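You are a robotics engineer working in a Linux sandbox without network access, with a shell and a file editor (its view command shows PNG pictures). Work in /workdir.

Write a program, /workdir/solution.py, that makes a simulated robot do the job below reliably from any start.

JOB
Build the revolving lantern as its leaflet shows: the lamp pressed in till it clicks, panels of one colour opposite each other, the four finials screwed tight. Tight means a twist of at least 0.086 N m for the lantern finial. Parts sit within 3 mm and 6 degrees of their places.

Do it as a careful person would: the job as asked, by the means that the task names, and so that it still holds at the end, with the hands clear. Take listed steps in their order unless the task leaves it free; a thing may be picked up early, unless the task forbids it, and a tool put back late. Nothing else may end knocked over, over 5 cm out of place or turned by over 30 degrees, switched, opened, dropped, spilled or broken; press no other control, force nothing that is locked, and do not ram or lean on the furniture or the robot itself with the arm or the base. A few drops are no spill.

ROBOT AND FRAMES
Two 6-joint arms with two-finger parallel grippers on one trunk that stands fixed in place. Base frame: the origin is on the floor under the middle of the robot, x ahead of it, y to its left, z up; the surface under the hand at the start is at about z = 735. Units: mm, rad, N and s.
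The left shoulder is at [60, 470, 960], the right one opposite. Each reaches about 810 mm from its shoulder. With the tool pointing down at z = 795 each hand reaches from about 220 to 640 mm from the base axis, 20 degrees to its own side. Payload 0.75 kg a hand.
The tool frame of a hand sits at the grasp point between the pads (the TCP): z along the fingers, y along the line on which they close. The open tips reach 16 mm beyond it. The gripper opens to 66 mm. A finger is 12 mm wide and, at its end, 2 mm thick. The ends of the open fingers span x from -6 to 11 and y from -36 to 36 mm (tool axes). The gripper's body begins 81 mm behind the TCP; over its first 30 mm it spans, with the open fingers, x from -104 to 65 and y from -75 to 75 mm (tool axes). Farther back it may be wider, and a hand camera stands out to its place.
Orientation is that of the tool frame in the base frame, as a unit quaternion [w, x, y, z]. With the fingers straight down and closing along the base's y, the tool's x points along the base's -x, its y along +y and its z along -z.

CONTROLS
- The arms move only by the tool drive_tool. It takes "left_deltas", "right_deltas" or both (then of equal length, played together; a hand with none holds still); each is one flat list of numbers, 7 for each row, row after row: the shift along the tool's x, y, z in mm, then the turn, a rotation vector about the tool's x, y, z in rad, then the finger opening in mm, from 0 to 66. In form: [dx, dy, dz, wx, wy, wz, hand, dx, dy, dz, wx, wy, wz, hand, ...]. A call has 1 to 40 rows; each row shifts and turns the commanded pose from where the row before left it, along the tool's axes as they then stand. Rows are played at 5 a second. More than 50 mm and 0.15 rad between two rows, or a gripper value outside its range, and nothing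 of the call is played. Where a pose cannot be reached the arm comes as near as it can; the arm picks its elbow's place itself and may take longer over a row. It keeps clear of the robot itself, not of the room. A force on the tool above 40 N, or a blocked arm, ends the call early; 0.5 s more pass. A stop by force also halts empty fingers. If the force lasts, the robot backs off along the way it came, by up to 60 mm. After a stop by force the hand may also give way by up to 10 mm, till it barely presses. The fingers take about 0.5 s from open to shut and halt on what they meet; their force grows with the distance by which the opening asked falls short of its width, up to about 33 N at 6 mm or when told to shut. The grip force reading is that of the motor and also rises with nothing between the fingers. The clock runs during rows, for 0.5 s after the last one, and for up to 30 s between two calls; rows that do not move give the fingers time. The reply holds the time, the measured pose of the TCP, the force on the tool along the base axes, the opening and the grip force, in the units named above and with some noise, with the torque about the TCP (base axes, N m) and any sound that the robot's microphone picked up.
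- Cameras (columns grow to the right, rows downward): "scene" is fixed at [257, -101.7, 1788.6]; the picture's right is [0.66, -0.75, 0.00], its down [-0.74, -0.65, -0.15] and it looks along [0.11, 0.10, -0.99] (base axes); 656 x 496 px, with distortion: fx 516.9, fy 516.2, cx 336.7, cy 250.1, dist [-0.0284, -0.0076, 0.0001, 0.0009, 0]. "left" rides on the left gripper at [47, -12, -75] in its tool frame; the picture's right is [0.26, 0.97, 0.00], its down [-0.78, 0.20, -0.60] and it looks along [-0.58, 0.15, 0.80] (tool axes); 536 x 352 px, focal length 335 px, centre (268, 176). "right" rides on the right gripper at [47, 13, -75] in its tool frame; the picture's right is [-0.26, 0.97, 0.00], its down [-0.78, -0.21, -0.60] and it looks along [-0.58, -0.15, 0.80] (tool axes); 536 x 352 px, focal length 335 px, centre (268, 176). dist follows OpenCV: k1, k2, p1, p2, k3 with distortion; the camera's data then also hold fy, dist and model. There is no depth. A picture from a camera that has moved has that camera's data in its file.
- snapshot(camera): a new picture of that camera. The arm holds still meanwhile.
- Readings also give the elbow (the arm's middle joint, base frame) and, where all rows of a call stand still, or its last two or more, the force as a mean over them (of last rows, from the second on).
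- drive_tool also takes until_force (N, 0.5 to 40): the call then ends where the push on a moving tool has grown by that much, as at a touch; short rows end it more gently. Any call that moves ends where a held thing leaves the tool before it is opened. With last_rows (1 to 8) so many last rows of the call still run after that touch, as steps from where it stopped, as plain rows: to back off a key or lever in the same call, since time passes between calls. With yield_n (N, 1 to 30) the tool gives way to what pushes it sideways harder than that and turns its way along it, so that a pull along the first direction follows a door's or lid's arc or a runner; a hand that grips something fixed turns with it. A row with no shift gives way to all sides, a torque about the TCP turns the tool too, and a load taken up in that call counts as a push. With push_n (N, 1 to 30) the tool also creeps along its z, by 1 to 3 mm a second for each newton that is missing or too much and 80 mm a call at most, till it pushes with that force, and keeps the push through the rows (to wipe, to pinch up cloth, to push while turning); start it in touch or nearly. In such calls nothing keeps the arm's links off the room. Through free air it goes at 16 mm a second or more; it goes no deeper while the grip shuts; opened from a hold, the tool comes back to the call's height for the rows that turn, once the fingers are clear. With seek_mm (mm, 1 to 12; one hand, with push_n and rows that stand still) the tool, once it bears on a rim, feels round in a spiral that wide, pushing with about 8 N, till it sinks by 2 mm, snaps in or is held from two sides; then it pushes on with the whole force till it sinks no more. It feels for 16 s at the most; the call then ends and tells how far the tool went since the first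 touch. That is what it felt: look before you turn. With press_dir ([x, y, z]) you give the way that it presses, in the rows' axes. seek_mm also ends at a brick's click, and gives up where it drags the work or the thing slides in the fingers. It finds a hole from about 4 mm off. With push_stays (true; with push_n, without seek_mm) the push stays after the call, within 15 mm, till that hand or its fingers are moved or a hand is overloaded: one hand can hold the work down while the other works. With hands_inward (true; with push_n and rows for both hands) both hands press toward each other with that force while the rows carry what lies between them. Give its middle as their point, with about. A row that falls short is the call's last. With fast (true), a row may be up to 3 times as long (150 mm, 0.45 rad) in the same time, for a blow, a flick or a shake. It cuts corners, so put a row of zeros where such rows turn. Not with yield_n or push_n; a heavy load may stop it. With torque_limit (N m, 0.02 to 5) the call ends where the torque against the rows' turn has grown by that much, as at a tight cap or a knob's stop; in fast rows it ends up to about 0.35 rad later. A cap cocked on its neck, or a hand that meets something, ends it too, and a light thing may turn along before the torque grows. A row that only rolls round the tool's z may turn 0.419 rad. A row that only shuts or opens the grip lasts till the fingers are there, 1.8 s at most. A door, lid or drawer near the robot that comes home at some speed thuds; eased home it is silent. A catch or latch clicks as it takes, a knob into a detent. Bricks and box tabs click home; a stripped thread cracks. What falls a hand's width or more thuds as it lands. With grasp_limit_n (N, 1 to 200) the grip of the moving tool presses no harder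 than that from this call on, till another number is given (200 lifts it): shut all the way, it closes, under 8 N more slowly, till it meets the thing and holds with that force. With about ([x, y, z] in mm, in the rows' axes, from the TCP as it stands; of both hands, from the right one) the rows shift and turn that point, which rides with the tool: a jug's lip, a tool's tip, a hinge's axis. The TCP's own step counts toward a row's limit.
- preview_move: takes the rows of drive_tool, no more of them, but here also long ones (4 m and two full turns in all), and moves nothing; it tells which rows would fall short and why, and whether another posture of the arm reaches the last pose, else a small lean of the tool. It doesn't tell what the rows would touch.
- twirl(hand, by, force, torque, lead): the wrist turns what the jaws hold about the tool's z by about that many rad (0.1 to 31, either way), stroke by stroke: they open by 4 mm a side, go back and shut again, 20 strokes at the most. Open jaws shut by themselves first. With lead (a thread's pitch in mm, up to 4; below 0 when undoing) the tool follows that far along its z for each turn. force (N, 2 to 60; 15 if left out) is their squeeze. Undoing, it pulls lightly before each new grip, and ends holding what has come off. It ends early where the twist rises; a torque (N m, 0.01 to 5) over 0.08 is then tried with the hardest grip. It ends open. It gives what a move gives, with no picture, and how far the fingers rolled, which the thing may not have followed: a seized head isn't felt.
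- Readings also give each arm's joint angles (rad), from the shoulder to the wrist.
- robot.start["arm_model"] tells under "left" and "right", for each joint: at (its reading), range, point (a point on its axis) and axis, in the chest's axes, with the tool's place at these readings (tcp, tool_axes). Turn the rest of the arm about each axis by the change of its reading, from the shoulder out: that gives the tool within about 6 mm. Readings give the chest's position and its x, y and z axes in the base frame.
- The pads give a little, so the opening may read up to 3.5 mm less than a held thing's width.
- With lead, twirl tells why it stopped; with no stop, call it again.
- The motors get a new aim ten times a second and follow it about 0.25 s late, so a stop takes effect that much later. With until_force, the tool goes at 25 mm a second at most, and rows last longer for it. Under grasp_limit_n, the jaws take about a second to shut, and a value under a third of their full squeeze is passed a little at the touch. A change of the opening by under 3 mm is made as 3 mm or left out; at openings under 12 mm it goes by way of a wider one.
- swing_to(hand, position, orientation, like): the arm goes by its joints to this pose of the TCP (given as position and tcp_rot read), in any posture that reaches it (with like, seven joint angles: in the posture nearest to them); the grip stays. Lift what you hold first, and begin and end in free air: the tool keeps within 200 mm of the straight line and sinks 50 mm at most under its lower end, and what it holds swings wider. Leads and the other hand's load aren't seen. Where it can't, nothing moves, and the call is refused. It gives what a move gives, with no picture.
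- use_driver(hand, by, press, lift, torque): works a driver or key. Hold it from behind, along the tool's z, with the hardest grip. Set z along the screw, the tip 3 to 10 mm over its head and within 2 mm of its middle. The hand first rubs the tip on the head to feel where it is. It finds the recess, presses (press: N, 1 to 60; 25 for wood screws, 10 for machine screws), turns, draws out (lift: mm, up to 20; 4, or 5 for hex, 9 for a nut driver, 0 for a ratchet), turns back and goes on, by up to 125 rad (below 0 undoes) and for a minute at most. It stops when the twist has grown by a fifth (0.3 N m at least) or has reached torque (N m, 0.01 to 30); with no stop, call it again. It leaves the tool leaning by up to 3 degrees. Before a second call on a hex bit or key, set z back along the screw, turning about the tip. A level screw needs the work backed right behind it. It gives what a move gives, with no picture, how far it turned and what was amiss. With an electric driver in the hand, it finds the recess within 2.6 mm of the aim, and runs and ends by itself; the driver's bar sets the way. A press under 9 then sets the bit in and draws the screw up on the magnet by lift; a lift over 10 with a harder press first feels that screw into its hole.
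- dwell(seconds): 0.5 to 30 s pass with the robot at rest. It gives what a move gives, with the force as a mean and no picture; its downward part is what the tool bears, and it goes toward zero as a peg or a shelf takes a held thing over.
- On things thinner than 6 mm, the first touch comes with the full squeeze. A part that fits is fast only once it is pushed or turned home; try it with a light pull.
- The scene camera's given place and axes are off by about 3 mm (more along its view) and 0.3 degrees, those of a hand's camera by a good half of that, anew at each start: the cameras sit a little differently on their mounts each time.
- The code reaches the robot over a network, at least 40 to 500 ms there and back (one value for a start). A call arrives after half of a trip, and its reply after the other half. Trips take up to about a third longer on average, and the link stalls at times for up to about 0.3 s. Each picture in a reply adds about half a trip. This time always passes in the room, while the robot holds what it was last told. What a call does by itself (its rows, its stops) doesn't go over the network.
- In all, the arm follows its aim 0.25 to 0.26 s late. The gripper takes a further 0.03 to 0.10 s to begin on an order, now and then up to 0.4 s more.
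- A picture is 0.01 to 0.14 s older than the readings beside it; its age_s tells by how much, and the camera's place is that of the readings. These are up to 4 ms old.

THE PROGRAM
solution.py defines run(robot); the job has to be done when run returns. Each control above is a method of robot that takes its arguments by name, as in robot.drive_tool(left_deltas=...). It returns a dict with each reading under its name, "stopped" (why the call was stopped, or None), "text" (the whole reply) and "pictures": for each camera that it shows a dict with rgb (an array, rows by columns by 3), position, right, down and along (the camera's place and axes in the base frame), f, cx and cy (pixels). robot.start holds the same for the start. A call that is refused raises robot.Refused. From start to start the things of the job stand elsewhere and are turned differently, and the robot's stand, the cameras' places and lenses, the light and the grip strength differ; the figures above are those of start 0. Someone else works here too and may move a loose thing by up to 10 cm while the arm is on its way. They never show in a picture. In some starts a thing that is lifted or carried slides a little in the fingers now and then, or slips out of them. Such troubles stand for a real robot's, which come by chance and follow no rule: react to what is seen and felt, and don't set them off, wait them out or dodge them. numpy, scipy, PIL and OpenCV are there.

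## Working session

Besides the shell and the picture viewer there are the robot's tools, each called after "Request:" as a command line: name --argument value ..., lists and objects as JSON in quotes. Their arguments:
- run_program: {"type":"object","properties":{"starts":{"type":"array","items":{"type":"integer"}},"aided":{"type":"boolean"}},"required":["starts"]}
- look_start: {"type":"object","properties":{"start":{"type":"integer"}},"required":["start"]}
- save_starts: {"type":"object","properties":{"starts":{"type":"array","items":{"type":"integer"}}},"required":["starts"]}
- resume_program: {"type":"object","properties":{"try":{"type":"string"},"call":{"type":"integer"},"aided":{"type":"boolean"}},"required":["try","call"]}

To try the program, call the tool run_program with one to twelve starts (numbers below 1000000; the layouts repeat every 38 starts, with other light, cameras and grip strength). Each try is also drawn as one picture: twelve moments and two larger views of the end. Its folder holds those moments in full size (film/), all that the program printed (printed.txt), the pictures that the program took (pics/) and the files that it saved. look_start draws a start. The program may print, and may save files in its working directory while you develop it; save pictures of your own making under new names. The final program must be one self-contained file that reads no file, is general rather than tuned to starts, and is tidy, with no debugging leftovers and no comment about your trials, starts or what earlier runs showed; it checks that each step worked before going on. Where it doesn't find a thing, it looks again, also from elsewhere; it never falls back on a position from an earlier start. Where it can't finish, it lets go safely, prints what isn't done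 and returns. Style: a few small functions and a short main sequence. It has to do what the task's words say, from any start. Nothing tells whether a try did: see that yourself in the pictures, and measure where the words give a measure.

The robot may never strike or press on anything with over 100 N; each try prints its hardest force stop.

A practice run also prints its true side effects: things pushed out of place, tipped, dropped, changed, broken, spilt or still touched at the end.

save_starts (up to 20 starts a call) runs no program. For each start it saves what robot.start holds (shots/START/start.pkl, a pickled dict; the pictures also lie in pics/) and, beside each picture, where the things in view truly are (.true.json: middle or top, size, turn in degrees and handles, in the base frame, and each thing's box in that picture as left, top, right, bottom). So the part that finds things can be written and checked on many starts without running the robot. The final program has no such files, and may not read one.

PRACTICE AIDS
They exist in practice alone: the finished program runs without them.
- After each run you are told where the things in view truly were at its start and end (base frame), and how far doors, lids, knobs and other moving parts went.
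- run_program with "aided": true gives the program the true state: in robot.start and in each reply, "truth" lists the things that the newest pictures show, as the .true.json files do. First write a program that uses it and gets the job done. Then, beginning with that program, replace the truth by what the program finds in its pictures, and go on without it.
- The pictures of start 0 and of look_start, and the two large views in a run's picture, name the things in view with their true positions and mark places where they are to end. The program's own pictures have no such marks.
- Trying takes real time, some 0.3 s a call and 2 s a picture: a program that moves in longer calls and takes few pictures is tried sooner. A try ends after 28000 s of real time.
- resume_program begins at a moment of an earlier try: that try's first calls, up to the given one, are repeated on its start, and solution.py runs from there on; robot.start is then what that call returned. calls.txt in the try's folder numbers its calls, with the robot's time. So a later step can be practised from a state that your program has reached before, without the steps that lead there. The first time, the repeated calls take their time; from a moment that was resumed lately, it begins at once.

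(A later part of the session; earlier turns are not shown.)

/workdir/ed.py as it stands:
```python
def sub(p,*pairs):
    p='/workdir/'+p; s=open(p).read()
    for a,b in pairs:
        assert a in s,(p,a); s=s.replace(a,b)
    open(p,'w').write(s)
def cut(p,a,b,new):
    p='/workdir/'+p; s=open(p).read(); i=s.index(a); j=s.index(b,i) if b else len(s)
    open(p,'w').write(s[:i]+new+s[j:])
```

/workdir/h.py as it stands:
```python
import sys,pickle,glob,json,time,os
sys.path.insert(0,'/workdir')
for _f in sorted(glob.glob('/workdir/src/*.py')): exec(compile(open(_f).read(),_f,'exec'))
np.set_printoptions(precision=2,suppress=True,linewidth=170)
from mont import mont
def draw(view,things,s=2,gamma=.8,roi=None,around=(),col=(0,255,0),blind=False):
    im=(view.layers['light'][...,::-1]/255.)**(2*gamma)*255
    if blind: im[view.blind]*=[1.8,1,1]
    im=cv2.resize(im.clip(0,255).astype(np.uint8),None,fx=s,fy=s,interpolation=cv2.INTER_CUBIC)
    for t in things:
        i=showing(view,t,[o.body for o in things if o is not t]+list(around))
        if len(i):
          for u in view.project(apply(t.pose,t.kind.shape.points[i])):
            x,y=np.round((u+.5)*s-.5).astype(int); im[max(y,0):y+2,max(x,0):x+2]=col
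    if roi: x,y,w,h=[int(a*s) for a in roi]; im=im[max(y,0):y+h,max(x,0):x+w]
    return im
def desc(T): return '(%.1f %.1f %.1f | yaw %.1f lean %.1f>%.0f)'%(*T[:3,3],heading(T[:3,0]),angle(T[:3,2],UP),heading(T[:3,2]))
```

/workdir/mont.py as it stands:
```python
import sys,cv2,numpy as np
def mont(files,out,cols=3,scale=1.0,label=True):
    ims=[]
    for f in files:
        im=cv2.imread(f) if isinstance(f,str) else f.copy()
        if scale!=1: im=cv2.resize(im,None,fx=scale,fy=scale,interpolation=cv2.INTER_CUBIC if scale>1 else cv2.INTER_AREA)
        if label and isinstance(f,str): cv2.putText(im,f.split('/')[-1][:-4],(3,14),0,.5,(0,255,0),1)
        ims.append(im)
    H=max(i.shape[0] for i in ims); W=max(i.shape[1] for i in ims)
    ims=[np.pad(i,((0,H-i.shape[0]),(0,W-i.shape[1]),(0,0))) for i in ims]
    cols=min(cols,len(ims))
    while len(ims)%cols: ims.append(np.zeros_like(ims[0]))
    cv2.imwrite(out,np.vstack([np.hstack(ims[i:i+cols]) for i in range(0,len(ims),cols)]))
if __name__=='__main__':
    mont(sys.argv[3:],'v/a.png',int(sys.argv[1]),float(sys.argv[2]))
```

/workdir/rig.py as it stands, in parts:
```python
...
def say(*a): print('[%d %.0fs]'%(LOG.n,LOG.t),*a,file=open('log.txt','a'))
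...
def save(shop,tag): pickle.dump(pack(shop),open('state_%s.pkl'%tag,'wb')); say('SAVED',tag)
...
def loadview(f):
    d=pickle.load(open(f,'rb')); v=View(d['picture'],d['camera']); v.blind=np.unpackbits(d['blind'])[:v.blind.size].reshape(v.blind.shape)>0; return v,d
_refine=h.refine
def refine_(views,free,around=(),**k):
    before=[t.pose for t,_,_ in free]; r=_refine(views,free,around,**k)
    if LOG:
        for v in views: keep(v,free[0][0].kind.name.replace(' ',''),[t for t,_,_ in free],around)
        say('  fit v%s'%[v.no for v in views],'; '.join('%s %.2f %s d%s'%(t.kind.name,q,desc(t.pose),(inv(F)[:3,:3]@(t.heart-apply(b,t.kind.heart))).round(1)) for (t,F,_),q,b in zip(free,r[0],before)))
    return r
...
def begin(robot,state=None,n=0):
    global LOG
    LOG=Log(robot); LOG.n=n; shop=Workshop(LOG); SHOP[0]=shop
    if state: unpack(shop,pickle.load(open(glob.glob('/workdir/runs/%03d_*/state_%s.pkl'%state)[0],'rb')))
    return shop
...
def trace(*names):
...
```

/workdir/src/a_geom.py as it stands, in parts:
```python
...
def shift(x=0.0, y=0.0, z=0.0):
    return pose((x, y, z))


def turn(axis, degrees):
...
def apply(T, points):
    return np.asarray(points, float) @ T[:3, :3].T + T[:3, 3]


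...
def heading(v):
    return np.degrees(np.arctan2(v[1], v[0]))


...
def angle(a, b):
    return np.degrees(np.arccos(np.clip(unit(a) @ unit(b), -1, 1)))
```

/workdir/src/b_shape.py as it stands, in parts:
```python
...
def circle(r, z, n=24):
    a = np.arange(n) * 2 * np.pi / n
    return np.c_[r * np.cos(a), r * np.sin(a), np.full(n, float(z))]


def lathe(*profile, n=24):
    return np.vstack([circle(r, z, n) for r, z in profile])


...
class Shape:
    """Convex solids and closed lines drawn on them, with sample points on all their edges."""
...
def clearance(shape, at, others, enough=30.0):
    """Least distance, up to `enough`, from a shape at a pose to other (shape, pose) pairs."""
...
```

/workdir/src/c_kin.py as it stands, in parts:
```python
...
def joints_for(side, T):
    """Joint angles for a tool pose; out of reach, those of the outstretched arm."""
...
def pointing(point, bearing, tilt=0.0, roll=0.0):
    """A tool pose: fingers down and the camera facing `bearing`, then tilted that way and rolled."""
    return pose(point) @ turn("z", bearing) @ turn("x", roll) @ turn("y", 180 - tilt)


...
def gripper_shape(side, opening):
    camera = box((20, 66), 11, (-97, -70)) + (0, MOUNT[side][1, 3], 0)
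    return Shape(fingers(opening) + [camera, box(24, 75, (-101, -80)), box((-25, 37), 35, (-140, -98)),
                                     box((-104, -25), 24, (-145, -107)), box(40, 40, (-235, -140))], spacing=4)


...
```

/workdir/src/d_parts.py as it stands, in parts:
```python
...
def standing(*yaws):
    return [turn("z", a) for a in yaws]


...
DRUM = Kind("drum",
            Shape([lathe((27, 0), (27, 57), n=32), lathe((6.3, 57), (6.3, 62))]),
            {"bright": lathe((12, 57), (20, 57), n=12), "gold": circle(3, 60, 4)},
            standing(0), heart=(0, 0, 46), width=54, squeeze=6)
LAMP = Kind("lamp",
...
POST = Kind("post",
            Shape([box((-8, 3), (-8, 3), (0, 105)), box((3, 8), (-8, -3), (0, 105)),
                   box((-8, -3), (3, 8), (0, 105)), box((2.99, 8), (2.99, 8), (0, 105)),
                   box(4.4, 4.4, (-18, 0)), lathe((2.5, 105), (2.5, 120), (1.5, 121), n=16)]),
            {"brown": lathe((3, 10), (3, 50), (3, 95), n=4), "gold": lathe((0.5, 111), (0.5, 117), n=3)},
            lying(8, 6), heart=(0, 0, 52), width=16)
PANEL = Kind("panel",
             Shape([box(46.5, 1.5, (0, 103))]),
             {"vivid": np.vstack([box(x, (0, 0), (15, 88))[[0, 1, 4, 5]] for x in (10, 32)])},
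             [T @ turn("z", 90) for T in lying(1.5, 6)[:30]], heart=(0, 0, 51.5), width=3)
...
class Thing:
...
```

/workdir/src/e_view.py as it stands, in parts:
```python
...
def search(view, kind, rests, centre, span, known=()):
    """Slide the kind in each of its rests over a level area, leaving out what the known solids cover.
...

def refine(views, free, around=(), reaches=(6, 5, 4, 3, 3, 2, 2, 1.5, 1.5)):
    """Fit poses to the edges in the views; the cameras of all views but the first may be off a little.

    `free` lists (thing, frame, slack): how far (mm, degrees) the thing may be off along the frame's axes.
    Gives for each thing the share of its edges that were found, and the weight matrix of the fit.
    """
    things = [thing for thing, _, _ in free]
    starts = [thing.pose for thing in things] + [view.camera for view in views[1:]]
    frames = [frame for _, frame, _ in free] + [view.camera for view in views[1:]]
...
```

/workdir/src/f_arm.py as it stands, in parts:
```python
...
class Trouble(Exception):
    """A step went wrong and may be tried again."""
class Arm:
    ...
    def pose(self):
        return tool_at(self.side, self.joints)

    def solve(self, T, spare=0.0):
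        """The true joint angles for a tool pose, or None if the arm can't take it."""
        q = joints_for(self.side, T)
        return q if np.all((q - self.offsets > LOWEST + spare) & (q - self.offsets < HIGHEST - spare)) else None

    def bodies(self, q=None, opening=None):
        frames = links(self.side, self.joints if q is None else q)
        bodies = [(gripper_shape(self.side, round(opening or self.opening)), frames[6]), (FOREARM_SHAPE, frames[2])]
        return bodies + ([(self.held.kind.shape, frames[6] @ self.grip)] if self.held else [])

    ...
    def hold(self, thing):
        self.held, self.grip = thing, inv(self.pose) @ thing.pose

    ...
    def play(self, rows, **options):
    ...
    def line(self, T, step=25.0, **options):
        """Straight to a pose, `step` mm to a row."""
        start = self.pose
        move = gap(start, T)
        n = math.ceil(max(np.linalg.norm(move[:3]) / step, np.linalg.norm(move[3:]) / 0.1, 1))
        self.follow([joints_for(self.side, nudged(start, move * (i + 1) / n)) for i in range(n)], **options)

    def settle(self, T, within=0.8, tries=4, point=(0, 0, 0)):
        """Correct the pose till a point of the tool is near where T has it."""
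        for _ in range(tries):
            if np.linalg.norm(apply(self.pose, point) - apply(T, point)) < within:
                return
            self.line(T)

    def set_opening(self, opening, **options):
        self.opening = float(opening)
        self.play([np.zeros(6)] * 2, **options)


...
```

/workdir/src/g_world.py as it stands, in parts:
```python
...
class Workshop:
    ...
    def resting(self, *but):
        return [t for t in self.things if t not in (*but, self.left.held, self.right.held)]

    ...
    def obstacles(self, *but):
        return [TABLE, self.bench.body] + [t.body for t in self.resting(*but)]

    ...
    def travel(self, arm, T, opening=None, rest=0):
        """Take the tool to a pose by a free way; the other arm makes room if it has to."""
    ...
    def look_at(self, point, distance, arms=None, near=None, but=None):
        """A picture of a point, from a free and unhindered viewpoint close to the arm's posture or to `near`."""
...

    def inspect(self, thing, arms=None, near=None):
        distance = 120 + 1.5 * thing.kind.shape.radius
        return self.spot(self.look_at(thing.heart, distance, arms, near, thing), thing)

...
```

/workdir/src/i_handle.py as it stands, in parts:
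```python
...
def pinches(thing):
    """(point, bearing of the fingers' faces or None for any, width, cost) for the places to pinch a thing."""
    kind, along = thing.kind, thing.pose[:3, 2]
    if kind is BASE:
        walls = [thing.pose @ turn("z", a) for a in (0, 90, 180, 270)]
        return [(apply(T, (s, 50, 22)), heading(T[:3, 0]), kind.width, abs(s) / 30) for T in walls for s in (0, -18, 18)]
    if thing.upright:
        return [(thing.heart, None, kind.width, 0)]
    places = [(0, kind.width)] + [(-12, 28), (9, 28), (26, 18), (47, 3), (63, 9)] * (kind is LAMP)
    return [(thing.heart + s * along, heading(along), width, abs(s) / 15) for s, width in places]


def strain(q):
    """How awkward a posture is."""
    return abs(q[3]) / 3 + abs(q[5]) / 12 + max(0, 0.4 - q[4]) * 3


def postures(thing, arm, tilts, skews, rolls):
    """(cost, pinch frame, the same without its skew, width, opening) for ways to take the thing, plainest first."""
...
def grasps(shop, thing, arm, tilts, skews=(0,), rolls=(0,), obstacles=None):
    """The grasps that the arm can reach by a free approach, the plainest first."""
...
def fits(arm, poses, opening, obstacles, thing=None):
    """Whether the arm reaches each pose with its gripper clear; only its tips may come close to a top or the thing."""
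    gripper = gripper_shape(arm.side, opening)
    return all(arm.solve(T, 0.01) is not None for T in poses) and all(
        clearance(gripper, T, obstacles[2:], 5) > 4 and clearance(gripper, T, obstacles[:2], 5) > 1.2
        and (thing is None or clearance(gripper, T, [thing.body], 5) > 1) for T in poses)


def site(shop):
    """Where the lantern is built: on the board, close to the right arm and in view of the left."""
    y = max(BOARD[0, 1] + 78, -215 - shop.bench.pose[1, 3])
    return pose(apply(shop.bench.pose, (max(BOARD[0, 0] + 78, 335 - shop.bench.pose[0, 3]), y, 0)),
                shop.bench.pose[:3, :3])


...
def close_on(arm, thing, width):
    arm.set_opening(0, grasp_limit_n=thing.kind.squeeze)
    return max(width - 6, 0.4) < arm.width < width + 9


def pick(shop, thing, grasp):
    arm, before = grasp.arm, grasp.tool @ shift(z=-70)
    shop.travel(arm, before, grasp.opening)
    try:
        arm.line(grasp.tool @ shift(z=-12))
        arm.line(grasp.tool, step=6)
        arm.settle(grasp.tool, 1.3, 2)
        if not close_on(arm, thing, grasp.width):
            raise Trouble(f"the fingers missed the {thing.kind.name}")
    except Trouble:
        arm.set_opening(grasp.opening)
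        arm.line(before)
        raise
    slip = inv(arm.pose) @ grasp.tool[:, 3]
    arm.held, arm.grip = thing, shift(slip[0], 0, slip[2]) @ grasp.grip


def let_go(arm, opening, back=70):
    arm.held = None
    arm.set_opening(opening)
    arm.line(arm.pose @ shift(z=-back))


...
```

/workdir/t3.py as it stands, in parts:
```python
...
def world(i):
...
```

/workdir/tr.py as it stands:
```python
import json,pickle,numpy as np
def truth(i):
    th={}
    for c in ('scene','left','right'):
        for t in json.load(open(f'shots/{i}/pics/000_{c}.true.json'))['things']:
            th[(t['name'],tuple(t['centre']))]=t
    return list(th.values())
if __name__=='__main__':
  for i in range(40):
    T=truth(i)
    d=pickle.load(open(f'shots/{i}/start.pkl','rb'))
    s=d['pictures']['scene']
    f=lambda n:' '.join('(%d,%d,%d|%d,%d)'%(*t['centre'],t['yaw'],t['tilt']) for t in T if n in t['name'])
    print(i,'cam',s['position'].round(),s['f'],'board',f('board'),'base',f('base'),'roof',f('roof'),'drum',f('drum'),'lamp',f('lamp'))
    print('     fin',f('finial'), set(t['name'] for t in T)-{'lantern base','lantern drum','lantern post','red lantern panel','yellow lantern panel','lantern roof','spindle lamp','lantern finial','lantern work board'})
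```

View /workdir/v/a.png

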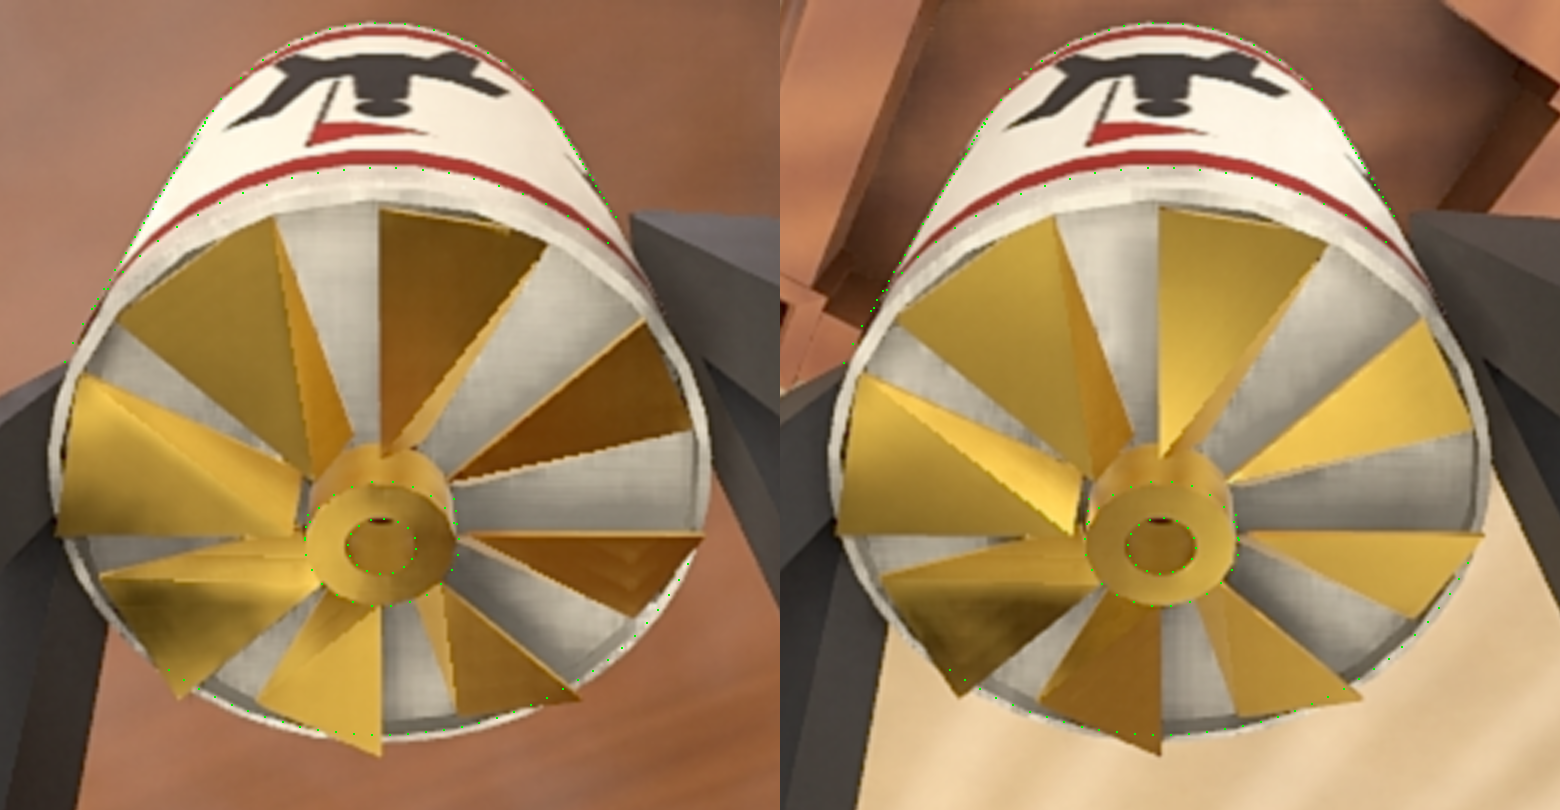

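```bash
cd /workdir; python - <<'E'
from ed import *
sub('src/d_parts.py',("Shape([lathe((27, 0), (27, 57), n=32), lathe((6.3, 57), (6.3, 62))]),\n            {\"bright\": lathe((12, 57), (20, 57), n=12), \"gold\": circle(3, 60, 4)},\n            standing(0), heart=(0, 0, 46)",
"Shape([lathe((27, 0), (27, 62), n=48), lathe((6, 61), (6, 68))], [circle(2.7, 68, 16)]),\n            {\"bright\": lathe((12, 62), (20, 62), n=12), \"gold\": circle(4.4, 68, 4)},\n            standing(0), heart=(0, 0, 48)"))
sub('src/i_handle.py',("    if thing.upright:\n        return [(thing.heart, None, kind.width, 0)]\n",
"""    if thing.upright and kind is POST:
        return [(apply(thing.pose, (0, 0, 48)), heading(thing.pose[:3, k]), kind.width, 0) for k in (0, 1)]
    if thing.upright and kind is PANEL:
        return [(apply(thing.pose, (s, 0, 55)), heading(thing.pose[:3, 0]), kind.width, 0) for s in (-34, 34)]
    if thing.upright:
        return [(thing.heart, None, kind.width, 0)]
"""))
E
cat > src/j_pass.py <<'E'


# ---------------------------------------------------------------- from the racks to the right hand

MEETINGS = [(400, -130, 900), (340, -130, 900), (420, -180, 900), (330, -60, 900)]


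def top_grips(kind):
    """Poses of a post or a panel in the hand that holds it by its top."""
    height, yaws = (98, range(0, 360, 90)) if kind is POST else (100, (0, 180))
    return [inv(pointing((0, 0, height), yaw)) for yaw in yaws]


def meeting(shop, thing, left_grip, right_grip, opening):
    """A pose of the thing at which both hands can hold it at once, or None."""
    options = []
    for point, yaw in itertools.product(MEETINGS, range(0, 360, 15)):
        T = pose(point) @ turn("z", yaw)
        left, right = shop.left.solve(T @ inv(left_grip), 0.1), shop.right.solve(T @ inv(right_grip), 0.1)
        if left is not None and right is not None and shop.left.solve(T @ inv(left_grip) @ shift(z=-70), 0.05) is not None \
                and shop.right.solve(shift(z=70) @ T @ inv(right_grip)) is not None:
            options.append((strain(left) + strain(right), T, left, right))
    for _, T, left, right in sorted(options, key=lambda o: o[0])[:8]:
        there = shop.left.bodies(left, opening)[:2]
        if min(clearance(*body, there) for body in shop.right.bodies(right, opening)[:2]) > 9 \
                and all(clearance(*body, shop.obstacles(thing)) > 20 for body in there + [(thing.kind.shape, T)]):
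            return T
    return None


def plan_passing(shop, thing, grips):
    ways = grasps(shop, thing, shop.left, (68, 60, 52, 45, 38), (0, 6, -6, 12, -12))
    for grasp in sorted(itertools.islice(ways, 30), key=lambda g: -g.tool[2, 2]):
        if fits(shop.left, [shift(z=up) @ grasp.tool for up in (15, 30)], grasp.opening, shop.obstacles(thing)):
            for grip in grips:
                T = meeting(shop, thing, grasp.grip, grip, grasp.opening)
                if T is not None:
                    return grasp, grip, T
    raise Trouble(f"no way to pass the {thing.kind.name} from hand to hand")
E
cat > t5.py <<'E'
from t3 import *
for i in list(map(int,sys.argv[1:])) or range(38):
    shop=world(i); shop.things[8].pose=site(shop); t0=time.time(); out=[]
    order=[shop.things[k] for k in (3,2,1,0,4,5,6,7)]; shop.things=shop.things[:9]
    for t in order:
        o=''
        for g in top_grips(t.kind):
            try: gr,_,T=plan_passing(shop,t,[g]); o+='%d/%d/%d '%(angle(gr.tool[:3,2],-UP)+.5,heading(gr.tool[:3,2]),heading((T@inv(gr.grip))[:3,2]))
            except Trouble: o+='- '
        out.append(o); shop.things.remove(t)
    print(i,'| '.join(out),'%.0fs'%(time.time()-t0),flush=True)
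E
python t5.py 3 0 13 16
```

```text
3 - - - - | - - - - | - - - - | - - - - | - 68/-90/-30 | - 68/-90/-30 | - 68/-90/-30 | - 68/-90/-30  10s
0 - - - - | - - - - | - - - - | - - - - | - 68/-87/-29 | - 68/-87/-29 | - 68/-87/-29 | - 68/-87/-29  10s
13 - - - - | - - - - | - - - - | - - - - | - 68/-94/-30 | - 68/-94/-30 | - 68/-82/-30 | - -  9s
16 - - - - | - - - - | - - - - | - - - - | - 68/-87/-29 | - 68/-87/-29 | - 68/-87/-29 | - 68/-76/-29  9s
```

```bash
cd /workdir; cat > t4.py <<'E'
from t3 import *
shop=world(3); shop.things[8].pose=site(shop); shop.things=shop.things[:9]
t=shop.things[3]
print(len(postures(t,shop.left,(68,60,52,45,38),(0,),(0,))))
for g in grasps(shop,t,shop.left,(68,60,52,45,38)):
    print(desc(g.tool),g.opening,fits(shop.left, [shift(z=up) @ g.tool for up in (15, 30)], g.opening, shop.obstacles(t)),
      [round(clearance(gripper_shape('left',29),inv(g.grip),[(gripper_shape('right',29),inv(r))]),1) for r in top_grips(POST)])
E
python t4.py
```

```text
17
(363.5 195.8 822.2 | yaw -0.0 lean 142.0>180) 29 True [np.float64(-13.0), np.float64(-25.3), np.float64(-13.0), np.float64(-18.8)]
(359.7 195.8 816.2 | yaw -0.0 lean 135.0>180) 29 True [np.float64(-13.0), np.float64(-10.7), np.float64(-13.0), np.float64(-18.0)]
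(355.5 199.5 816.7 | yaw 90.0 lean 142.0>-90) 29 True [np.float64(-18.7), np.float64(-13.0), np.float64(-25.3), np.float64(-13.0)]
(347.5 195.8 822.2 | yaw -180.0 lean 142.0>0) 29 True [np.float64(-13.0), np.float64(-18.8), np.float64(-13.0), np.float64(-25.3)]
(355.5 200.0 816.2 | yaw 90.0 lean 135.0>-90) 29 True [np.float64(-18.0), np.float64(-13.0), np.float64(-10.7), np.float64(-13.0)]
(351.3 195.8 816.2 | yaw -180.0 lean 135.0>0) 29 True [np.float64(-13.0), np.float64(-18.0), np.float64(-13.0), np.float64(-10.7)]
(355.5 200.5 815.7 | yaw 90.0 lean 128.0>-90) 29 True [np.float64(-18.8), np.float64(-11.9), np.float64(-17.9), np.float64(-11.9)]
(350.8 195.8 815.7 | yaw -180.0 lean 128.0>0) 29 True [np.float64(-11.9), np.float64(-18.8), np.float64(-11.9), np.float64(-17.9)]
(355.5 201.0 815.0 | yaw 90.0 lean 120.0>-90) 29 True [np.float64(-14.7), np.float64(-17.0), np.float64(-8.6), np.float64(-17.0)]
(350.3 195.8 815.0 | yaw -180.0 lean 120.0>0) 29 True [np.float64(-17.0), np.float64(-14.7), np.float64(-17.0), np.float64(-8.6)]
(355.5 201.4 814.2 | yaw 90.0 lean 112.0>-90) 29 True [np.float64(-0.2), np.float64(-8.8), np.float64(3.3), np.float64(-8.8)]
```

```bash
cd /workdir; cat > t4.py <<'E'
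from t3 import *
names='f1 f2 cam rail motor block wrist'.split()
L=[Shape([s],spacing=2) for s in gripper_shape('left',29).solids]; Rr=[Shape([s],spacing=2) for s in gripper_shape('right',29).solids]
for h0,tilt in((48,68),(40,68),(55,75),(48,75),(60,80),(30,60),(25,52)):
  l=pointing((0,0,h0),0,tilt)@shift(z=-6); print(h0,tilt,'low',apply(l,gripper_shape('left',29).corners)[:,2].min()+20)
  for yaw in (0,90,180):
    r=pointing((0,0,98),yaw)
    c=sorted((round(float(clearance(a,l,[(b,r)])),1),n,m) for a,n in zip(L,names) for b,m in zip(Rr,names))
    print('   ',yaw,c[:3])
E
python t4.py
```

```text
48 68 low 35.275966698201344
    0 [(-0.2, 'block', 'cam'), (12.0, 'f1', 'f1'), (12.0, 'f2', 'f2')]
    90 [(-8.8, 'block', 'rail'), (7.3, 'f1', 'f1'), (7.3, 'f2', 'f1')]
    180 [(3.3, 'block', 'block'), (12.0, 'f1', 'f2'), (12.0, 'f2', 'f1')]
40 68 low 27.275966698201344
    0 [(-0.2, 'block', 'cam'), (16.1, 'f1', 'f1'), (16.1, 'f2', 'f2')]
    90 [(-4.1, 'block', 'rail'), (10.8, 'f1', 'f1'), (10.8, 'f2', 'f1')]
    180 [(10.0, 'block', 'block'), (16.1, 'f1', 'f2'), (16.1, 'f2', 'f1')]
55 75 low 30.919142892713076
    0 [(8.8, 'f1', 'f1'), (8.8, 'f2', 'f2'), (14.1, 'block', 'cam')]
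    90 [(6.3, 'block', 'rail'), (7.0, 'f1', 'f1'), (7.0, 'f2', 'f1')]
    180 [(8.8, 'f1', 'f2'), (8.8, 'f2', 'f1'), (12.3, 'block', 'block')]
48 75 low 23.919142892713076
    0 [(13.4, 'block', 'cam'), (13.6, 'f1', 'f1'), (13.6, 'f2', 'f2')]
    90 [(6.1, 'block', 'rail'), (10.3, 'f1', 'f1'), (10.3, 'f2', 'f1')]
    180 [(13.6, 'f1', 'f2'), (13.6, 'f2', 'f1'), (17.5, 'block', 'block')]
60 80 low 28.19994980388097
    0 [(7.5, 'f1', 'f1'), (7.5, 'f2', 'f2'), (24.6, 'block', 'cam')]
    90 [(6.7, 'f1', 'f1'), (6.7, 'f2', 'f1'), (13.1, 'f1', 'f2')]
    180 [(7.5, 'f1', 'f2'), (7.5, 'f2', 'f1'), (18.3, 'block', 'block')]
30 60 low 30.842323350227034
    0 [(-14.6, 'block', 'cam'), (15.1, 'block', 'f1'), (15.1, 'block', 'f2')]
    90 [(-12.0, 'block', 'rail'), (5.3, 'block', 'f1'), (11.6, 'f1', 'f1')]
    180 [(6.9, 'block', 'block'), (15.1, 'block', 'f1'), (15.1, 'block', 'f2')]
25 52 low 33.87891749902107
    0 [(-18.0, 'block', 'cam'), (-2.0, 'block', 'f1'), (-2.0, 'block', 'f2')]
    90 [(-7.0, 'block', 'f1'), (-0.0, 'block', 'rail'), (1.2, 'block', 'cam')]
    180 [(-2.0, 'block', 'f1'), (-2.0, 'block', 'f2'), (1.5, 'block', 'rail')]
```

```bash
cd /workdir; python - <<'E'
from ed import *
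cut('src/j_pass.py',"def plan_passing",None,'''def plan_passing(shop, thing, grips):
    obstacles = shop.obstacles(thing)
    for skews, tilt in itertools.product(((0,), (6, -6), (12, -12)), (-68, 75, -60, 68, -52, 60, -45, 52, -38)):
        for grasp in grasps(shop, thing, shop.left, (tilt,), skews):
            if fits(shop.left, [shift(z=up) @ grasp.tool for up in (15, 30)], grasp.opening, obstacles):
                for grip in grips:
                    T = meeting(shop, thing, grasp.grip, grip, grasp.opening)
                    if T is not None:
                        return grasp, grip, T
    raise Trouble(f"no way to pass the {thing.kind.name} from hand to hand")
''')
sub('t5.py',("(angle(gr.tool[:3,2],-UP)+.5,","(np.sign(-gr.tool[2,0])*(angle(gr.tool[:3,2],-UP)+.5),"))
E
python t5.py 3 0 13 16 30 8
```

```text
3 -68/-90/-30 -68/0/-30 -68/-90/-135 -68/0/-135 | -68/-90/-30 -68/0/-30 -68/-90/-135 -68/0/-135 | -68/-90/-30 -68/0/-30 -68/-90/-135 -68/0/-135 | 75/-90/-30 -68/0/-30 75/-90/-135 -68/0/-135 | -68/-90/-135 -68/-90/-29 | -68/-90/-135 -68/-90/-29 | -68/-90/-135 -68/-90/-29 | -68/-90/-135 -68/-90/-29  0s
0 -68/-88/-30 - -68/-88/-135 - | -68/-88/-30 - -68/-88/-135 - | -68/-88/-30 - -68/-88/-135 - | 75/-94/-30 - 75/-94/-135 - | -68/-88/-135 -68/-88/-29 | -68/-88/-135 -68/-88/-29 | -68/-88/-135 -68/-88/-29 | -68/-88/-135 -68/-88/-29  8s
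13 -68/-94/-30 -68/-4/-30 -68/-94/-135 -68/-4/-135 | -68/-94/-30 -68/-4/-30 -68/-94/-135 -68/-4/-135 | -68/-94/-30 -68/-4/-30 -68/-94/-135 -68/-4/-135 | 75/-94/-30 -68/-4/-30 75/-94/-135 -68/-4/-135 | -68/-94/-135 -68/-94/-29 | -68/-94/-135 -68/-94/-29 | -60/-88/-135 -60/-88/-29 | - -  0s
16 -68/-88/-30 -68/1/-30 -68/-88/-90 -68/1/-90 | -68/-88/-30 -68/1/-30 -68/-88/-90 -68/1/-90 | -68/-88/-30 -68/1/-30 -68/-88/-135 -68/1/-135 | 75/-88/-30 -68/1/-30 75/-88/-135 -68/1/-135 | -68/-88/-135 -68/-88/-29 | -68/-88/-135 -68/-88/-29 | -68/-88/-135 -68/-88/-29 | -68/-76/-135 -68/-76/-29  1s
30 -68/-87/-30 -68/2/-30 -68/-87/-120 -68/2/-120 | -68/-87/-30 -68/2/-30 -68/-87/-120 -68/2/-120 | -68/-87/-30 -68/2/-30 -68/-87/-120 -68/2/-120 | 75/-87/-30 -68/2/-30 75/-87/-135 -68/2/-135 | -68/-87/-135 -68/-87/-29 | -68/-87/-135 -68/-87/-29 | -68/-87/-135 -68/-87/-29 | -60/-81/-135 -60/-81/-29  1s
8 -68/-90/-30 -68/0/-30 -68/-90/-120 -68/0/-120 | -68/-90/-30 -68/0/-30 -68/-90/-120 -68/0/-120 | -68/-90/-30 -68/0/-30 -68/-90/-120 -68/0/-120 | 75/-90/-30 -68/0/-30 75/-90/-135 -68/0/-135 | -68/-90/-135 -68/-90/-29 | -68/-90/-135 -68/-90/-29 | -68/-90/-135 -68/-90/-29 | -52/-84/-135 -68/-78/-29  1s
```

```bash
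cd /workdir; python - <<'E'
from ed import *
cut('src/i_handle.py',"def pick(","def let_go",'''def pick(shop, thing, grasp):
    arm, before = grasp.arm, grasp.tool @ shift(z=-70)
    shop.travel(arm, before, grasp.opening, rest=1)
    heart = thing.heart
    if not shop.confirm(arm.view(), thing):
        raise Trouble(f"the {thing.kind.name} isn't where it was")
    tool = pose((thing.heart - heart) * (1, 1, 0)) @ grasp.tool
    try:
        arm.line(tool @ shift(z=-28))
        arm.line(tool, step=8)
        arm.settle(tool, 1.3, 2)
        if not close_on(arm, thing, grasp.width):
            raise Trouble(f"the fingers missed the {thing.kind.name}")
    except Trouble:
        arm.set_opening(grasp.opening)
        arm.line(before)
        raise
    slip = inv(arm.pose) @ tool[:, 3]
    arm.held, arm.grip = thing, shift(slip[0], 0, slip[2]) @ grasp.grip


''')
sub('src/g_world.py',("    def inspect(self",'''    def confirm(self, view, thing, slack=(3, 3, 1, 1, 1, 2)):
        """Improve the thing's pose, if the view shows it there."""
        trial = Thing(thing.kind, thing.pose)
        found, _ = refine([view], [(trial, pose(trial.heart), slack)], self.obstacles(thing)[1:], WIDE)
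        if found[0] > 0.35:
            thing.pose = trial.pose
        return found[0] > 0.35

    def inspect(self'''))
sub('src/e_view.py',("def refine(","WIDE = (9, 8, 7, 6, 5, 4, 3, 3, 2, 2, 1.5, 1.5)\n\n\ndef refine("))
open('src/h_survey.py','a').write('''

def sight_racks(shop):
    """Measure the racks with the left hand's camera."""
    racks = Thing(RACKS, shop.bench.pose)
    view = shop.look_at(apply(racks.pose, (110, 80, 50)), 400, [shop.left])
    racks.pose = search(view, RACKS, RACKS.rests, racks.heart, 25)[0][1]
    refine([view], [(racks, pose(racks.heart), (4, 4, 1, 0.2, 0.2, 1))])
    shop.bench.pose = racks.pose
    for thing, holder in zip(shop.things, POST_HOLDERS + PANEL_HOLDERS):
        thing.pose = racks.pose @ holder
    return view
''')
open('src/j_pass.py','a').write('''

def pass_over(shop, thing, grips):
    """The left hand takes the thing by its side and gives it to the right hand, which takes it by its top."""
    left, right = shop.arms
    grasp, grip, T = plan_passing(shop, thing, grips)
    pick(shop, thing, grasp)
    left.line(shift(z=30) @ left.pose, step=8)
    shop.travel(left, T @ inv(left.grip))
    shop.travel(right, shift(z=60) @ thing.pose @ inv(grip), grasp.opening, rest=1)
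    view = right.view()
    refine([view], [(thing, left.pose, (3, 3, 3, 1.5, 3, 1.5))], left.bodies()[:1], WIDE)
    left.hold(thing)
    tool = thing.pose @ inv(grip)
    right.line(tool @ shift(z=-28))
    right.line(tool, step=8)
    right.settle(tool, 1, 3)
    if not close_on(right, thing, grasp.width):
        raise Trouble("missed")
    right.hold(thing)
    let_go(left, grasp.opening + 8)
''')
E
cat > solution.py <<'E'
import sys; sys.path.insert(0,'/workdir')
from rig import *
def measure(shop,arm,base,slack=(2,1,1.5,1,4,1)):
    view=arm.view()
    found,_=h.refine([view],[(arm.held,arm.pose,slack),(base,pose(base.heart),(3,3,1,.5,.5,2))],[t.body for t in shop.resting(base)])
    arm.hold(arm.held); say('grip',desc(arm.grip))
def run(robot):
    shop=begin(robot,(14,'drum'),224)
    trace('pick','close_on','plan_passing')
    base=shop.things[8]; arm=shop.right
    say(desc(shop.bench.pose)); sight_racks(shop); save(shop,'racks')
    post=shop.things[3]
    seat=shift(50,50,31)@turn('z',180)
    grips=sorted(top_grips(POST),key=lambda g:strain(joints_for('right',base.pose@seat@inv(g))))
    h.pass_over(shop,post,grips)
    save(shop,'passed')
    measure(shop,arm,base)
    shop.travel(arm,shift(z=60)@base.pose@seat@inv(arm.grip),rest=1)
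    measure(shop,arm,base)
    for up in (24,):
        arm.line(shift(z=up)@base.pose@seat@inv(arm.grip),step=10)
        measure(shop,arm,base)
        say('err',gap(base.pose@seat,post.pose)*[1,1,1,57,57,57])
    save(shop,'hover')
    arm.play([np.zeros(6)]*4,push_n=12,seek_mm=4)
    say('err',gap(base.pose@seat,post.pose)*[1,1,1,57,57,57])
    measure(shop,arm,base)
    say('err',gap(base.pose@seat,post.pose)*[1,1,1,57,57,57])
    let_go(arm,30,60)
    view=arm.view()
    h.refine([view],[(post,pose(post.heart),(3,3,3,3,3,3)),(base,pose(base.heart),(3,3,1,.5,.5,2))],[t.body for t in shop.resting(base,post)],reaches=WIDE)
    say('post in base',desc(inv(base.pose)@post.pose))
    save(shop,'post')
E
```

```text
(no output)
```

Request:
resume_program --try "014_start3" --call 224

```text
start 3: the program crashed; ended at 431 s after 5 calls; force stops 0; side effects: none; picture: runs/015_start3/film.png
truly, at the start (base frame, mm): lantern base middle [504.0, -116.0, 759.0], turned 3.0 degrees; lantern drum middle [311.0, -127.0, 775.0], turned -42.0 degrees; lantern post middle [355.0, 194.0, 815.0], turned -90.0 degrees; lantern post middle [355.0, 144.0, 815.0], turned -90.0 degrees; lantern post middle [355.0, 94.0, 815.0], turned -90.0 degrees; lantern post middle [356.0, 44.0, 815.0], turned -90.0 degrees; red lantern panel middle [458.0, 135.0, 795.0], turned -90.0 degrees; yellow lantern panel middle [554.0, 136.0, 795.0], turned -90.0 degrees; red lantern panel middle [506.0, 136.0, 795.0], turned -90.0 degrees; yellow lantern panel middle [602.0, 136.0, 795.0], turned -90.0 degrees; lantern roof middle [590.0, -302.0, 760.0], turned 37.0 degrees; spindle lamp middle [405.0, -53.0, 758.0], turned -150.0 degrees; lantern finial middle [319.0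, -9.0, 753.0], turned 115.0 degrees; lantern finial middle [425.0, 64.0, 753.0], turned 127.0 degrees; lantern finial middle [334.0, -309.0, 753.0], turned -89.0 degrees; lantern finial middle [435.0, -360.0, 744.0], turned -146.0 degrees
truly, at the end (base frame, mm): lantern base middle [357.0, -217.0, 759.0], turned 0.0 degrees; lantern drum middle [358.0, -217.0, 816.0], turned 15.0 degrees; lantern post middle [355.0, 194.0, 815.0], turned -90.0 degrees; lantern post middle [355.0, 144.0, 815.0], turned -90.0 degrees; lantern post middle [355.0, 94.0, 815.0], turned -90.0 degrees; lantern post middle [356.0, 44.0, 815.0], turned -90.0 degrees; red lantern panel middle [458.0, 135.0, 795.0], turned -90.0 degrees; yellow lantern panel middle [554.0, 136.0, 795.0], turned -90.0 degrees; red lantern panel middle [506.0, 136.0, 795.0], turned -90.0 degrees; yellow lantern panel middle [602.0, 136.0, 795.0], turned -90.0 degrees; lantern roof middle [590.0, -302.0, 760.0], turned 37.0 degrees; spindle lamp middle [357.0, -217.0, 805.0], turned -84.0 degrees; lantern finial middle [408.0, -371.0, 747.0], turned -97.0 degrees; lantern finial middle [481.0, -474.0, 747.0], turned -32.0 degrees; lantern finial middle [433.0, -473.0, 747.0], turned -135.0 degrees; lantern finial middle [430.0, -424.0, 747.0], turned -56.0 degrees
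Traceback (most recent call last):
  File "solution.py", line 15, in run
    h.pass_over(shop,post,grips)
    ~~~~~~~~~~~^^^^^^^^^^^^^^^^^
  File "/workdir/src/j_pass.py", line 47, in pass_over
    pick(shop, thing, grasp)
    ~~~~^^^^^^^^^^^^^^^^^^^^
  File "/workdir/rig.py", line 75, in g
    try: r=f(*a,**k)
           ~^^^^^^^^
  File "/workdir/src/i_handle.py", line 147, in pick
    if not shop.confirm(arm.view(), thing):
           ~~~~~~~~~~~~^^^^^^^^^^^^^^^^^^^
  File "/workdir/src/g_world.py", line 138, in confirm
    found, _ = refine([view], [(trial, pose(trial.heart), slack)], self.obstacles(thing)[1:], WIDE)
               ~~~~~~^^^^^^^^^^^^^^^^^^^^^^^^^^^^^^^^^^^^^^^^^^^^^^^^^^^^^^^^^^^^^^^^^^^^^^^^^^^^^^
TypeError: refine_() takes from 2 to 3 positional arguments but 4 were given
```

```bash
cd /workdir; cat runs/015_start3/log.txt | cut -c1-300;  python mont.py 3 0.5 runs/015_start3/v*.jpg
```

```text
[224 416s] (357.3 50.8 744.1 | yaw 0.1 lean 0.0>-171)
[226 421s]   search v0 racks 0.57 0.48 0.33 0.33 (354.4 47.9 744.1 | yaw 1.0 lean 0.0>0)
[226 421s]   fit v[0] racks 0.85 (353.7 47.2 744.3 | yaw 1.1 lean 0.1>-117) d[-0.7 -0.8  0.2]
[226 421s] SAVED racks
[226 421s] > plan_passing  post[351. 197. 816.] ((0.0 0.0 98.0 | yaw -0.0 lean 180.0>180), (0.0 0.0 98.0 | yaw 90.0 lean 180.0>180), (0.0 0.0 98.0 | yaw -90.0 lean 180.0>180), (0.0 0.0 98.0 | yaw 180.0 lean 180.0>180))
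[226 421s] < plan_passing (G(left [350.6 202.6 814.7] tilt68 w16), (0.0 0.0 98.0 | yaw -0.0 lean 180.0>180), (330.0 -60.0 900.0 | yaw -135.0 lean 0.0>0)) cpu0
[226 421s] > pick  post[351. 197. 816.] G(left [350.6 202.6 814.7] tilt68 w16)
```

View /workdir/v/a.png

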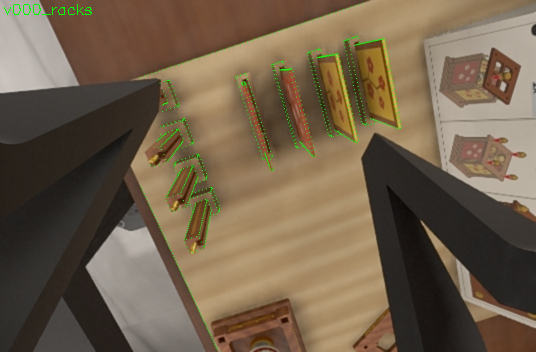

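```bash
cd /workdir; python - <<'E'
from ed import *
sub('rig.py',("def refine_(views,free,around=(),**k):","def refine_(views,free,around=(),*a,**k):"),("_refine(views,free,around,**k)","_refine(views,free,around,*a,**k)"))
E
cat > last.sh <<'E'
#!/bin/bash
# usage: last.sh [cols scale glob]  -> log + montage of newest run
d=$(ls -dt /workdir/runs/*/ | head -1); echo $d; grep -v '  search' $d/log.txt | cut -c1-${W:-260} | tail -${N:-60}
cd /workdir; python mont.py ${1:-3} ${2:-0.5} $(ls $d/${3:-v*}.jpg | tail -${M:-12})
E
chmod +x last.sh
```

```text
(no output)
```

Request:
resume_program --try "014_start3" --call 224

```text
start 3: the program ran to its end; ended at 480 s after 30 calls; force stops 0; side effects: none; picture: runs/016_start3/film.png
truly, at the start (base frame, mm): lantern base middle [504.0, -116.0, 759.0], turned 3.0 degrees; lantern drum middle [311.0, -127.0, 775.0], turned -42.0 degrees; lantern post middle [355.0, 194.0, 815.0], turned -90.0 degrees; lantern post middle [355.0, 144.0, 815.0], turned -90.0 degrees; lantern post middle [355.0, 94.0, 815.0], turned -90.0 degrees; lantern post middle [356.0, 44.0, 815.0], turned -90.0 degrees; red lantern panel middle [458.0, 135.0, 795.0], turned -90.0 degrees; yellow lantern panel middle [554.0, 136.0, 795.0], turned -90.0 degrees; red lantern panel middle [506.0, 136.0, 795.0], turned -90.0 degrees; yellow lantern panel middle [602.0, 136.0, 795.0], turned -90.0 degrees; lantern roof middle [590.0, -302.0, 760.0], turned 37.0 degrees; spindle lamp middle [405.0, -53.0, 758.0], turned -150.0 degrees; lantern finial middle [319.0, -9.0, 753.0], turned 115.0 degrees; lantern finial middle [425.0, 64.0, 753.0], turned 127.0 degrees; lantern finial middle [334.0, -309.0, 753.0], turned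 -89.0 degrees; lantern finial middle [435.0, -360.0, 744.0], turned -146.0 degrees
truly, at the end (base frame, mm): lantern base middle [360.0, -216.0, 759.0], turned 0.0 degrees; lantern drum middle [360.0, -216.0, 816.0], turned 15.0 degrees; lantern post middle [410.0, -166.0, 827.0], turned 180.0 degrees; lantern post middle [355.0, 144.0, 815.0], turned -90.0 degrees; lantern post middle [355.0, 94.0, 815.0], turned -90.0 degrees; lantern post middle [356.0, 44.0, 815.0], turned -90.0 degrees; red lantern panel middle [458.0, 135.0, 795.0], turned -90.0 degrees; yellow lantern panel middle [554.0, 136.0, 795.0], turned -90.0 degrees; red lantern panel middle [506.0, 136.0, 795.0], turned -90.0 degrees; yellow lantern panel middle [602.0, 136.0, 795.0], turned -90.0 degrees; lantern roof middle [590.0, -302.0, 760.0], turned 37.0 degrees; lantern finial middle [408.0, -371.0, 747.0], turned -97.0 degrees; lantern finial middle [481.0, -474.0, 747.0], turned -32.0 degrees; lantern finial middle [433.0, -473.0, 747.0], turned -135.0 degrees; lantern finial middle [430.0, -424.0, 747.0], turned -56.0 degrees; lantern work board middle [592.0, -49.0, 749.0], turned -90.0 degrees
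```

```bash
cd /workdir; ./last.sh
```

```text
/workdir/runs/016_start3/
[224 416s] (357.3 50.8 744.1 | yaw 0.1 lean 0.0>-171)
[226 421s]   fit v[0] racks 0.86 (353.6 47.3 744.4 | yaw 1.1 lean 0.1>-120) d[-0.9 -0.6  0.2]
[226 421s] SAVED racks
[226 421s] > plan_passing  post[351. 197. 817.] ((0.0 0.0 98.0 | yaw -0.0 lean 180.0>180), (0.0 0.0 98.0 | yaw 90.0 lean 180.0>180), (0.0 0.0 98.0 | yaw -90.0 lean 180.0>180), (0.0 0.0 98.0 | yaw 180.0 lean 180.0>180))
[226 421s] < plan_passing (G(left [350.5 202.8 814.8] tilt68 w16), (0.0 0.0 98.0 | yaw -0.0 lean 180.0>180), (330.0 -60.0 900.0 | yaw -135.0 lean 0.0>0)) cpu0
[226 421s] > pick  post[351. 197. 817.] G(left [350.5 202.8 814.8] tilt68 w16)
[229 431s]   fit v[1] post 0.95 (351.5 194.7 765.3 | yaw -88.9 lean 1.0>103) d[ 0.7 -1.6  0.7]
[231 433s] > close_on left post[351. 196. 817.] 16
[232 435s] < close_on True left w14.8 f33 cpu0
[232 435s] < pick None cpu0
[237 447s]   fit v[2] post 0.35 (330.6 -60.5 908.0 | yaw -134.1 lean 1.7>-86) d[ 2.3  0.8 -0.7]
[241 451s] > close_on right post[331. -62. 960.] 16
[242 452s] < close_on True right w15.1 f33 cpu0
[244 455s] SAVED passed
[245 455s]   fit v[3] post 0.33 (329.8 -59.7 907.0 | yaw -134.6 lean 2.8>-87) d[-0.2  0.7  0.8]; base 0.78 (358.0 -214.2 744.6 | yaw 0.1 lean 0.3>152) d[ 0.   0.3 -0. ]
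[245 455s] grip (-1.7 -1.2 98.7 | yaw 0.9 lean 178.6>-45)
[247 457s]   fit v[4] post 0.32 (407.8 -162.6 836.9 | yaw -180.0 lean 0.4>176) d[-0.1  0.2  0.2]; base 0.90 (357.4 -214.4 744.0 | yaw -0.1 lean 0.4>91) d[-0.5 -0.2 -0.5]
[247 457s] grip (-1.6 -0.8 98.9 | yaw 1.4 lean 178.6>-55)
[249 459s]   fit v[5] post 0.45 (407.5 -164.0 797.2 | yaw 179.3 lean 1.0>75) d[-0.5  0.4  0.3]; base 0.90 (357.9 -214.6 743.9 | yaw -0.2 lean 0.5>83) d[ 0.5 -0.1 -0.1]
[249 459s] grip (-1.7 -1.1 99.2 | yaw 2.1 lean 179.5>-48)
[249 459s] err [-0.57  0.42 22.86 -0.41  0.18 -0.55]
[249 459s] SAVED hover
[250 477s]   >> drive_tool {'the right tool went since the first touch': [2.2, -0.9, -3.3]}
[250 477s] err [ 3.22  1.18  2.44  0.31 -0.34 -0.55]
[251 477s]   fit v[6] post 0.49 (411.5 -162.6 776.3 | yaw 179.2 lean 0.6>-154) d[-0.3  0.9  0.3]; base 0.91 (360.0 -213.0 744.0 | yaw -0.1 lean 0.7>84) d[2.1 1.6 0.1]
[251 477s] grip (-2.2 0.4 99.5 | yaw 2.2 lean 178.9>-59)
[251 477s] err [ 1.34  0.18  1.96  0.94 -0.63 -0.73]
[254 480s]   fit v[7] post 0.51 (410.8 -163.4 776.6 | yaw 179.0 lean 1.6>131) d[-1.1  0.4  0.3]; base 0.90 (359.9 -213.0 744.2 | yaw -0.0 lean 0.8>84) d[-0.1  0.   0.1]
[254 480s] post in base (50.8 49.2 33.2 | yaw 179.0 lean 1.2>160)
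[254 480s] SAVED post
```

View /workdir/v/a.png

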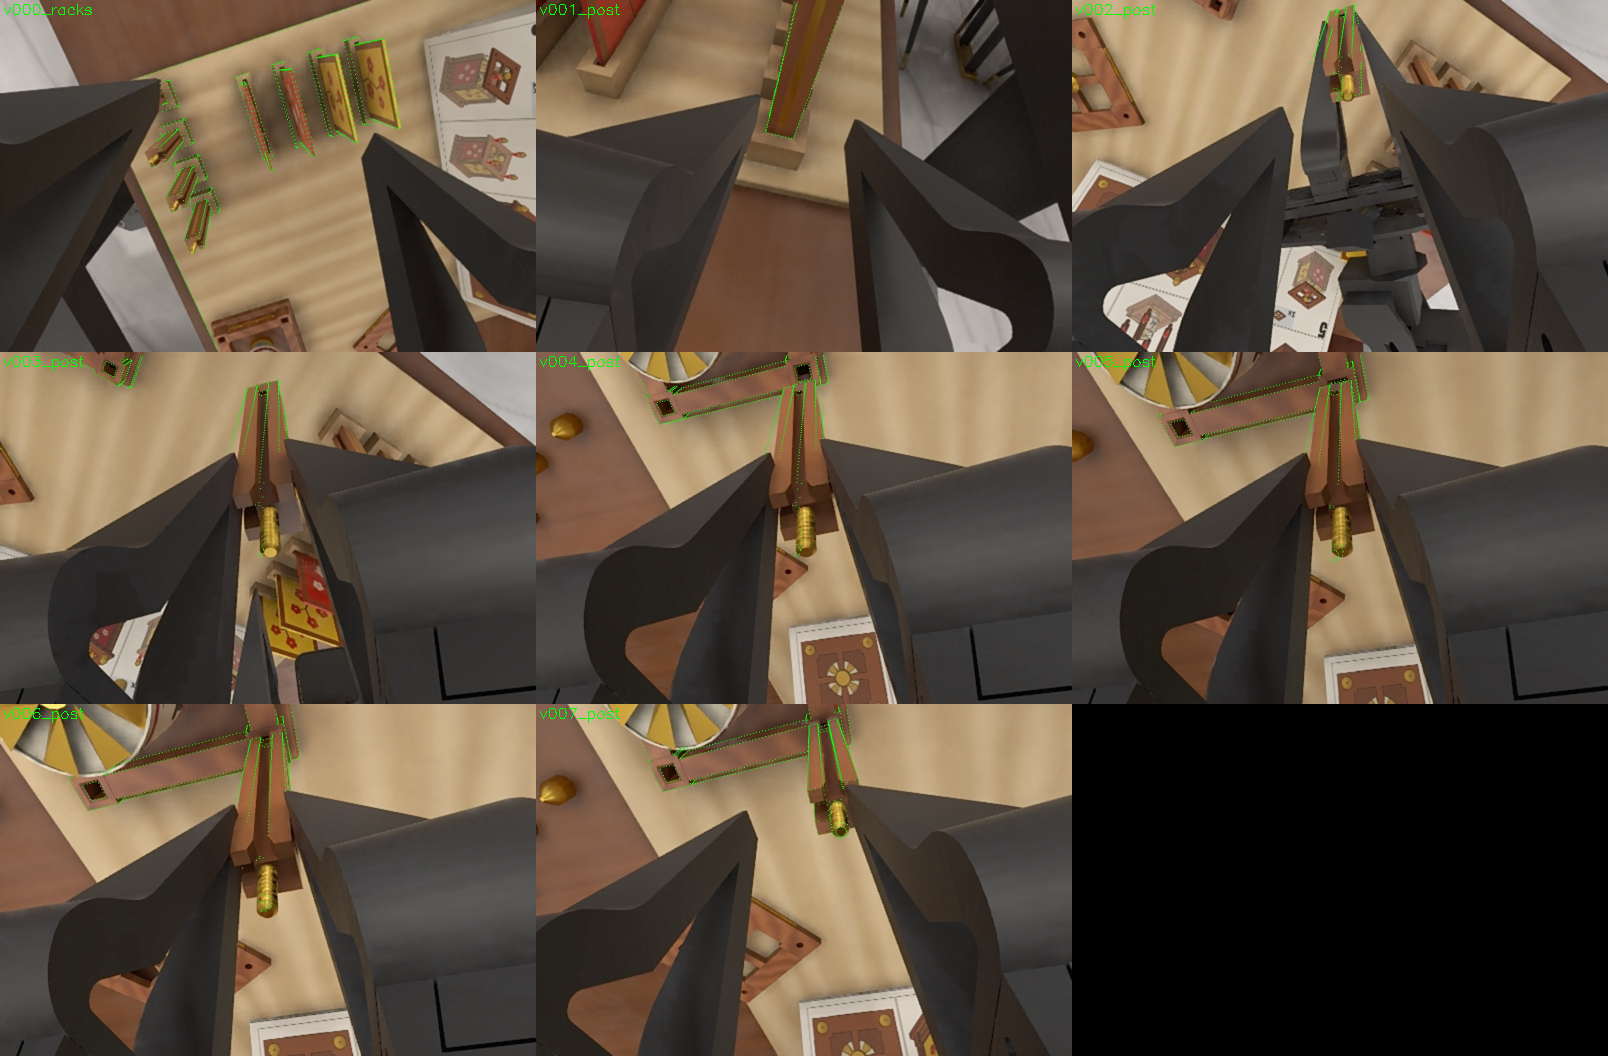

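```bash
cd /workdir; cat > t4.py <<'E'
from rig import *
ims=[]
for f,roi in (('v003_post',(200,10,130,210)),('v007_post',(240,0,130,210)),('v001_post',(200,0,130,210))):
    v,d=loadview('runs/016_start3/%s.pkl'%f)
    ims.append(draw(v,[Thing(POST,d['things'][0][1])],5,gamma=.6,roi=roi))
mont(ims,'v/a.png',3)
E
python t4.py
```

```text
(no output)
```

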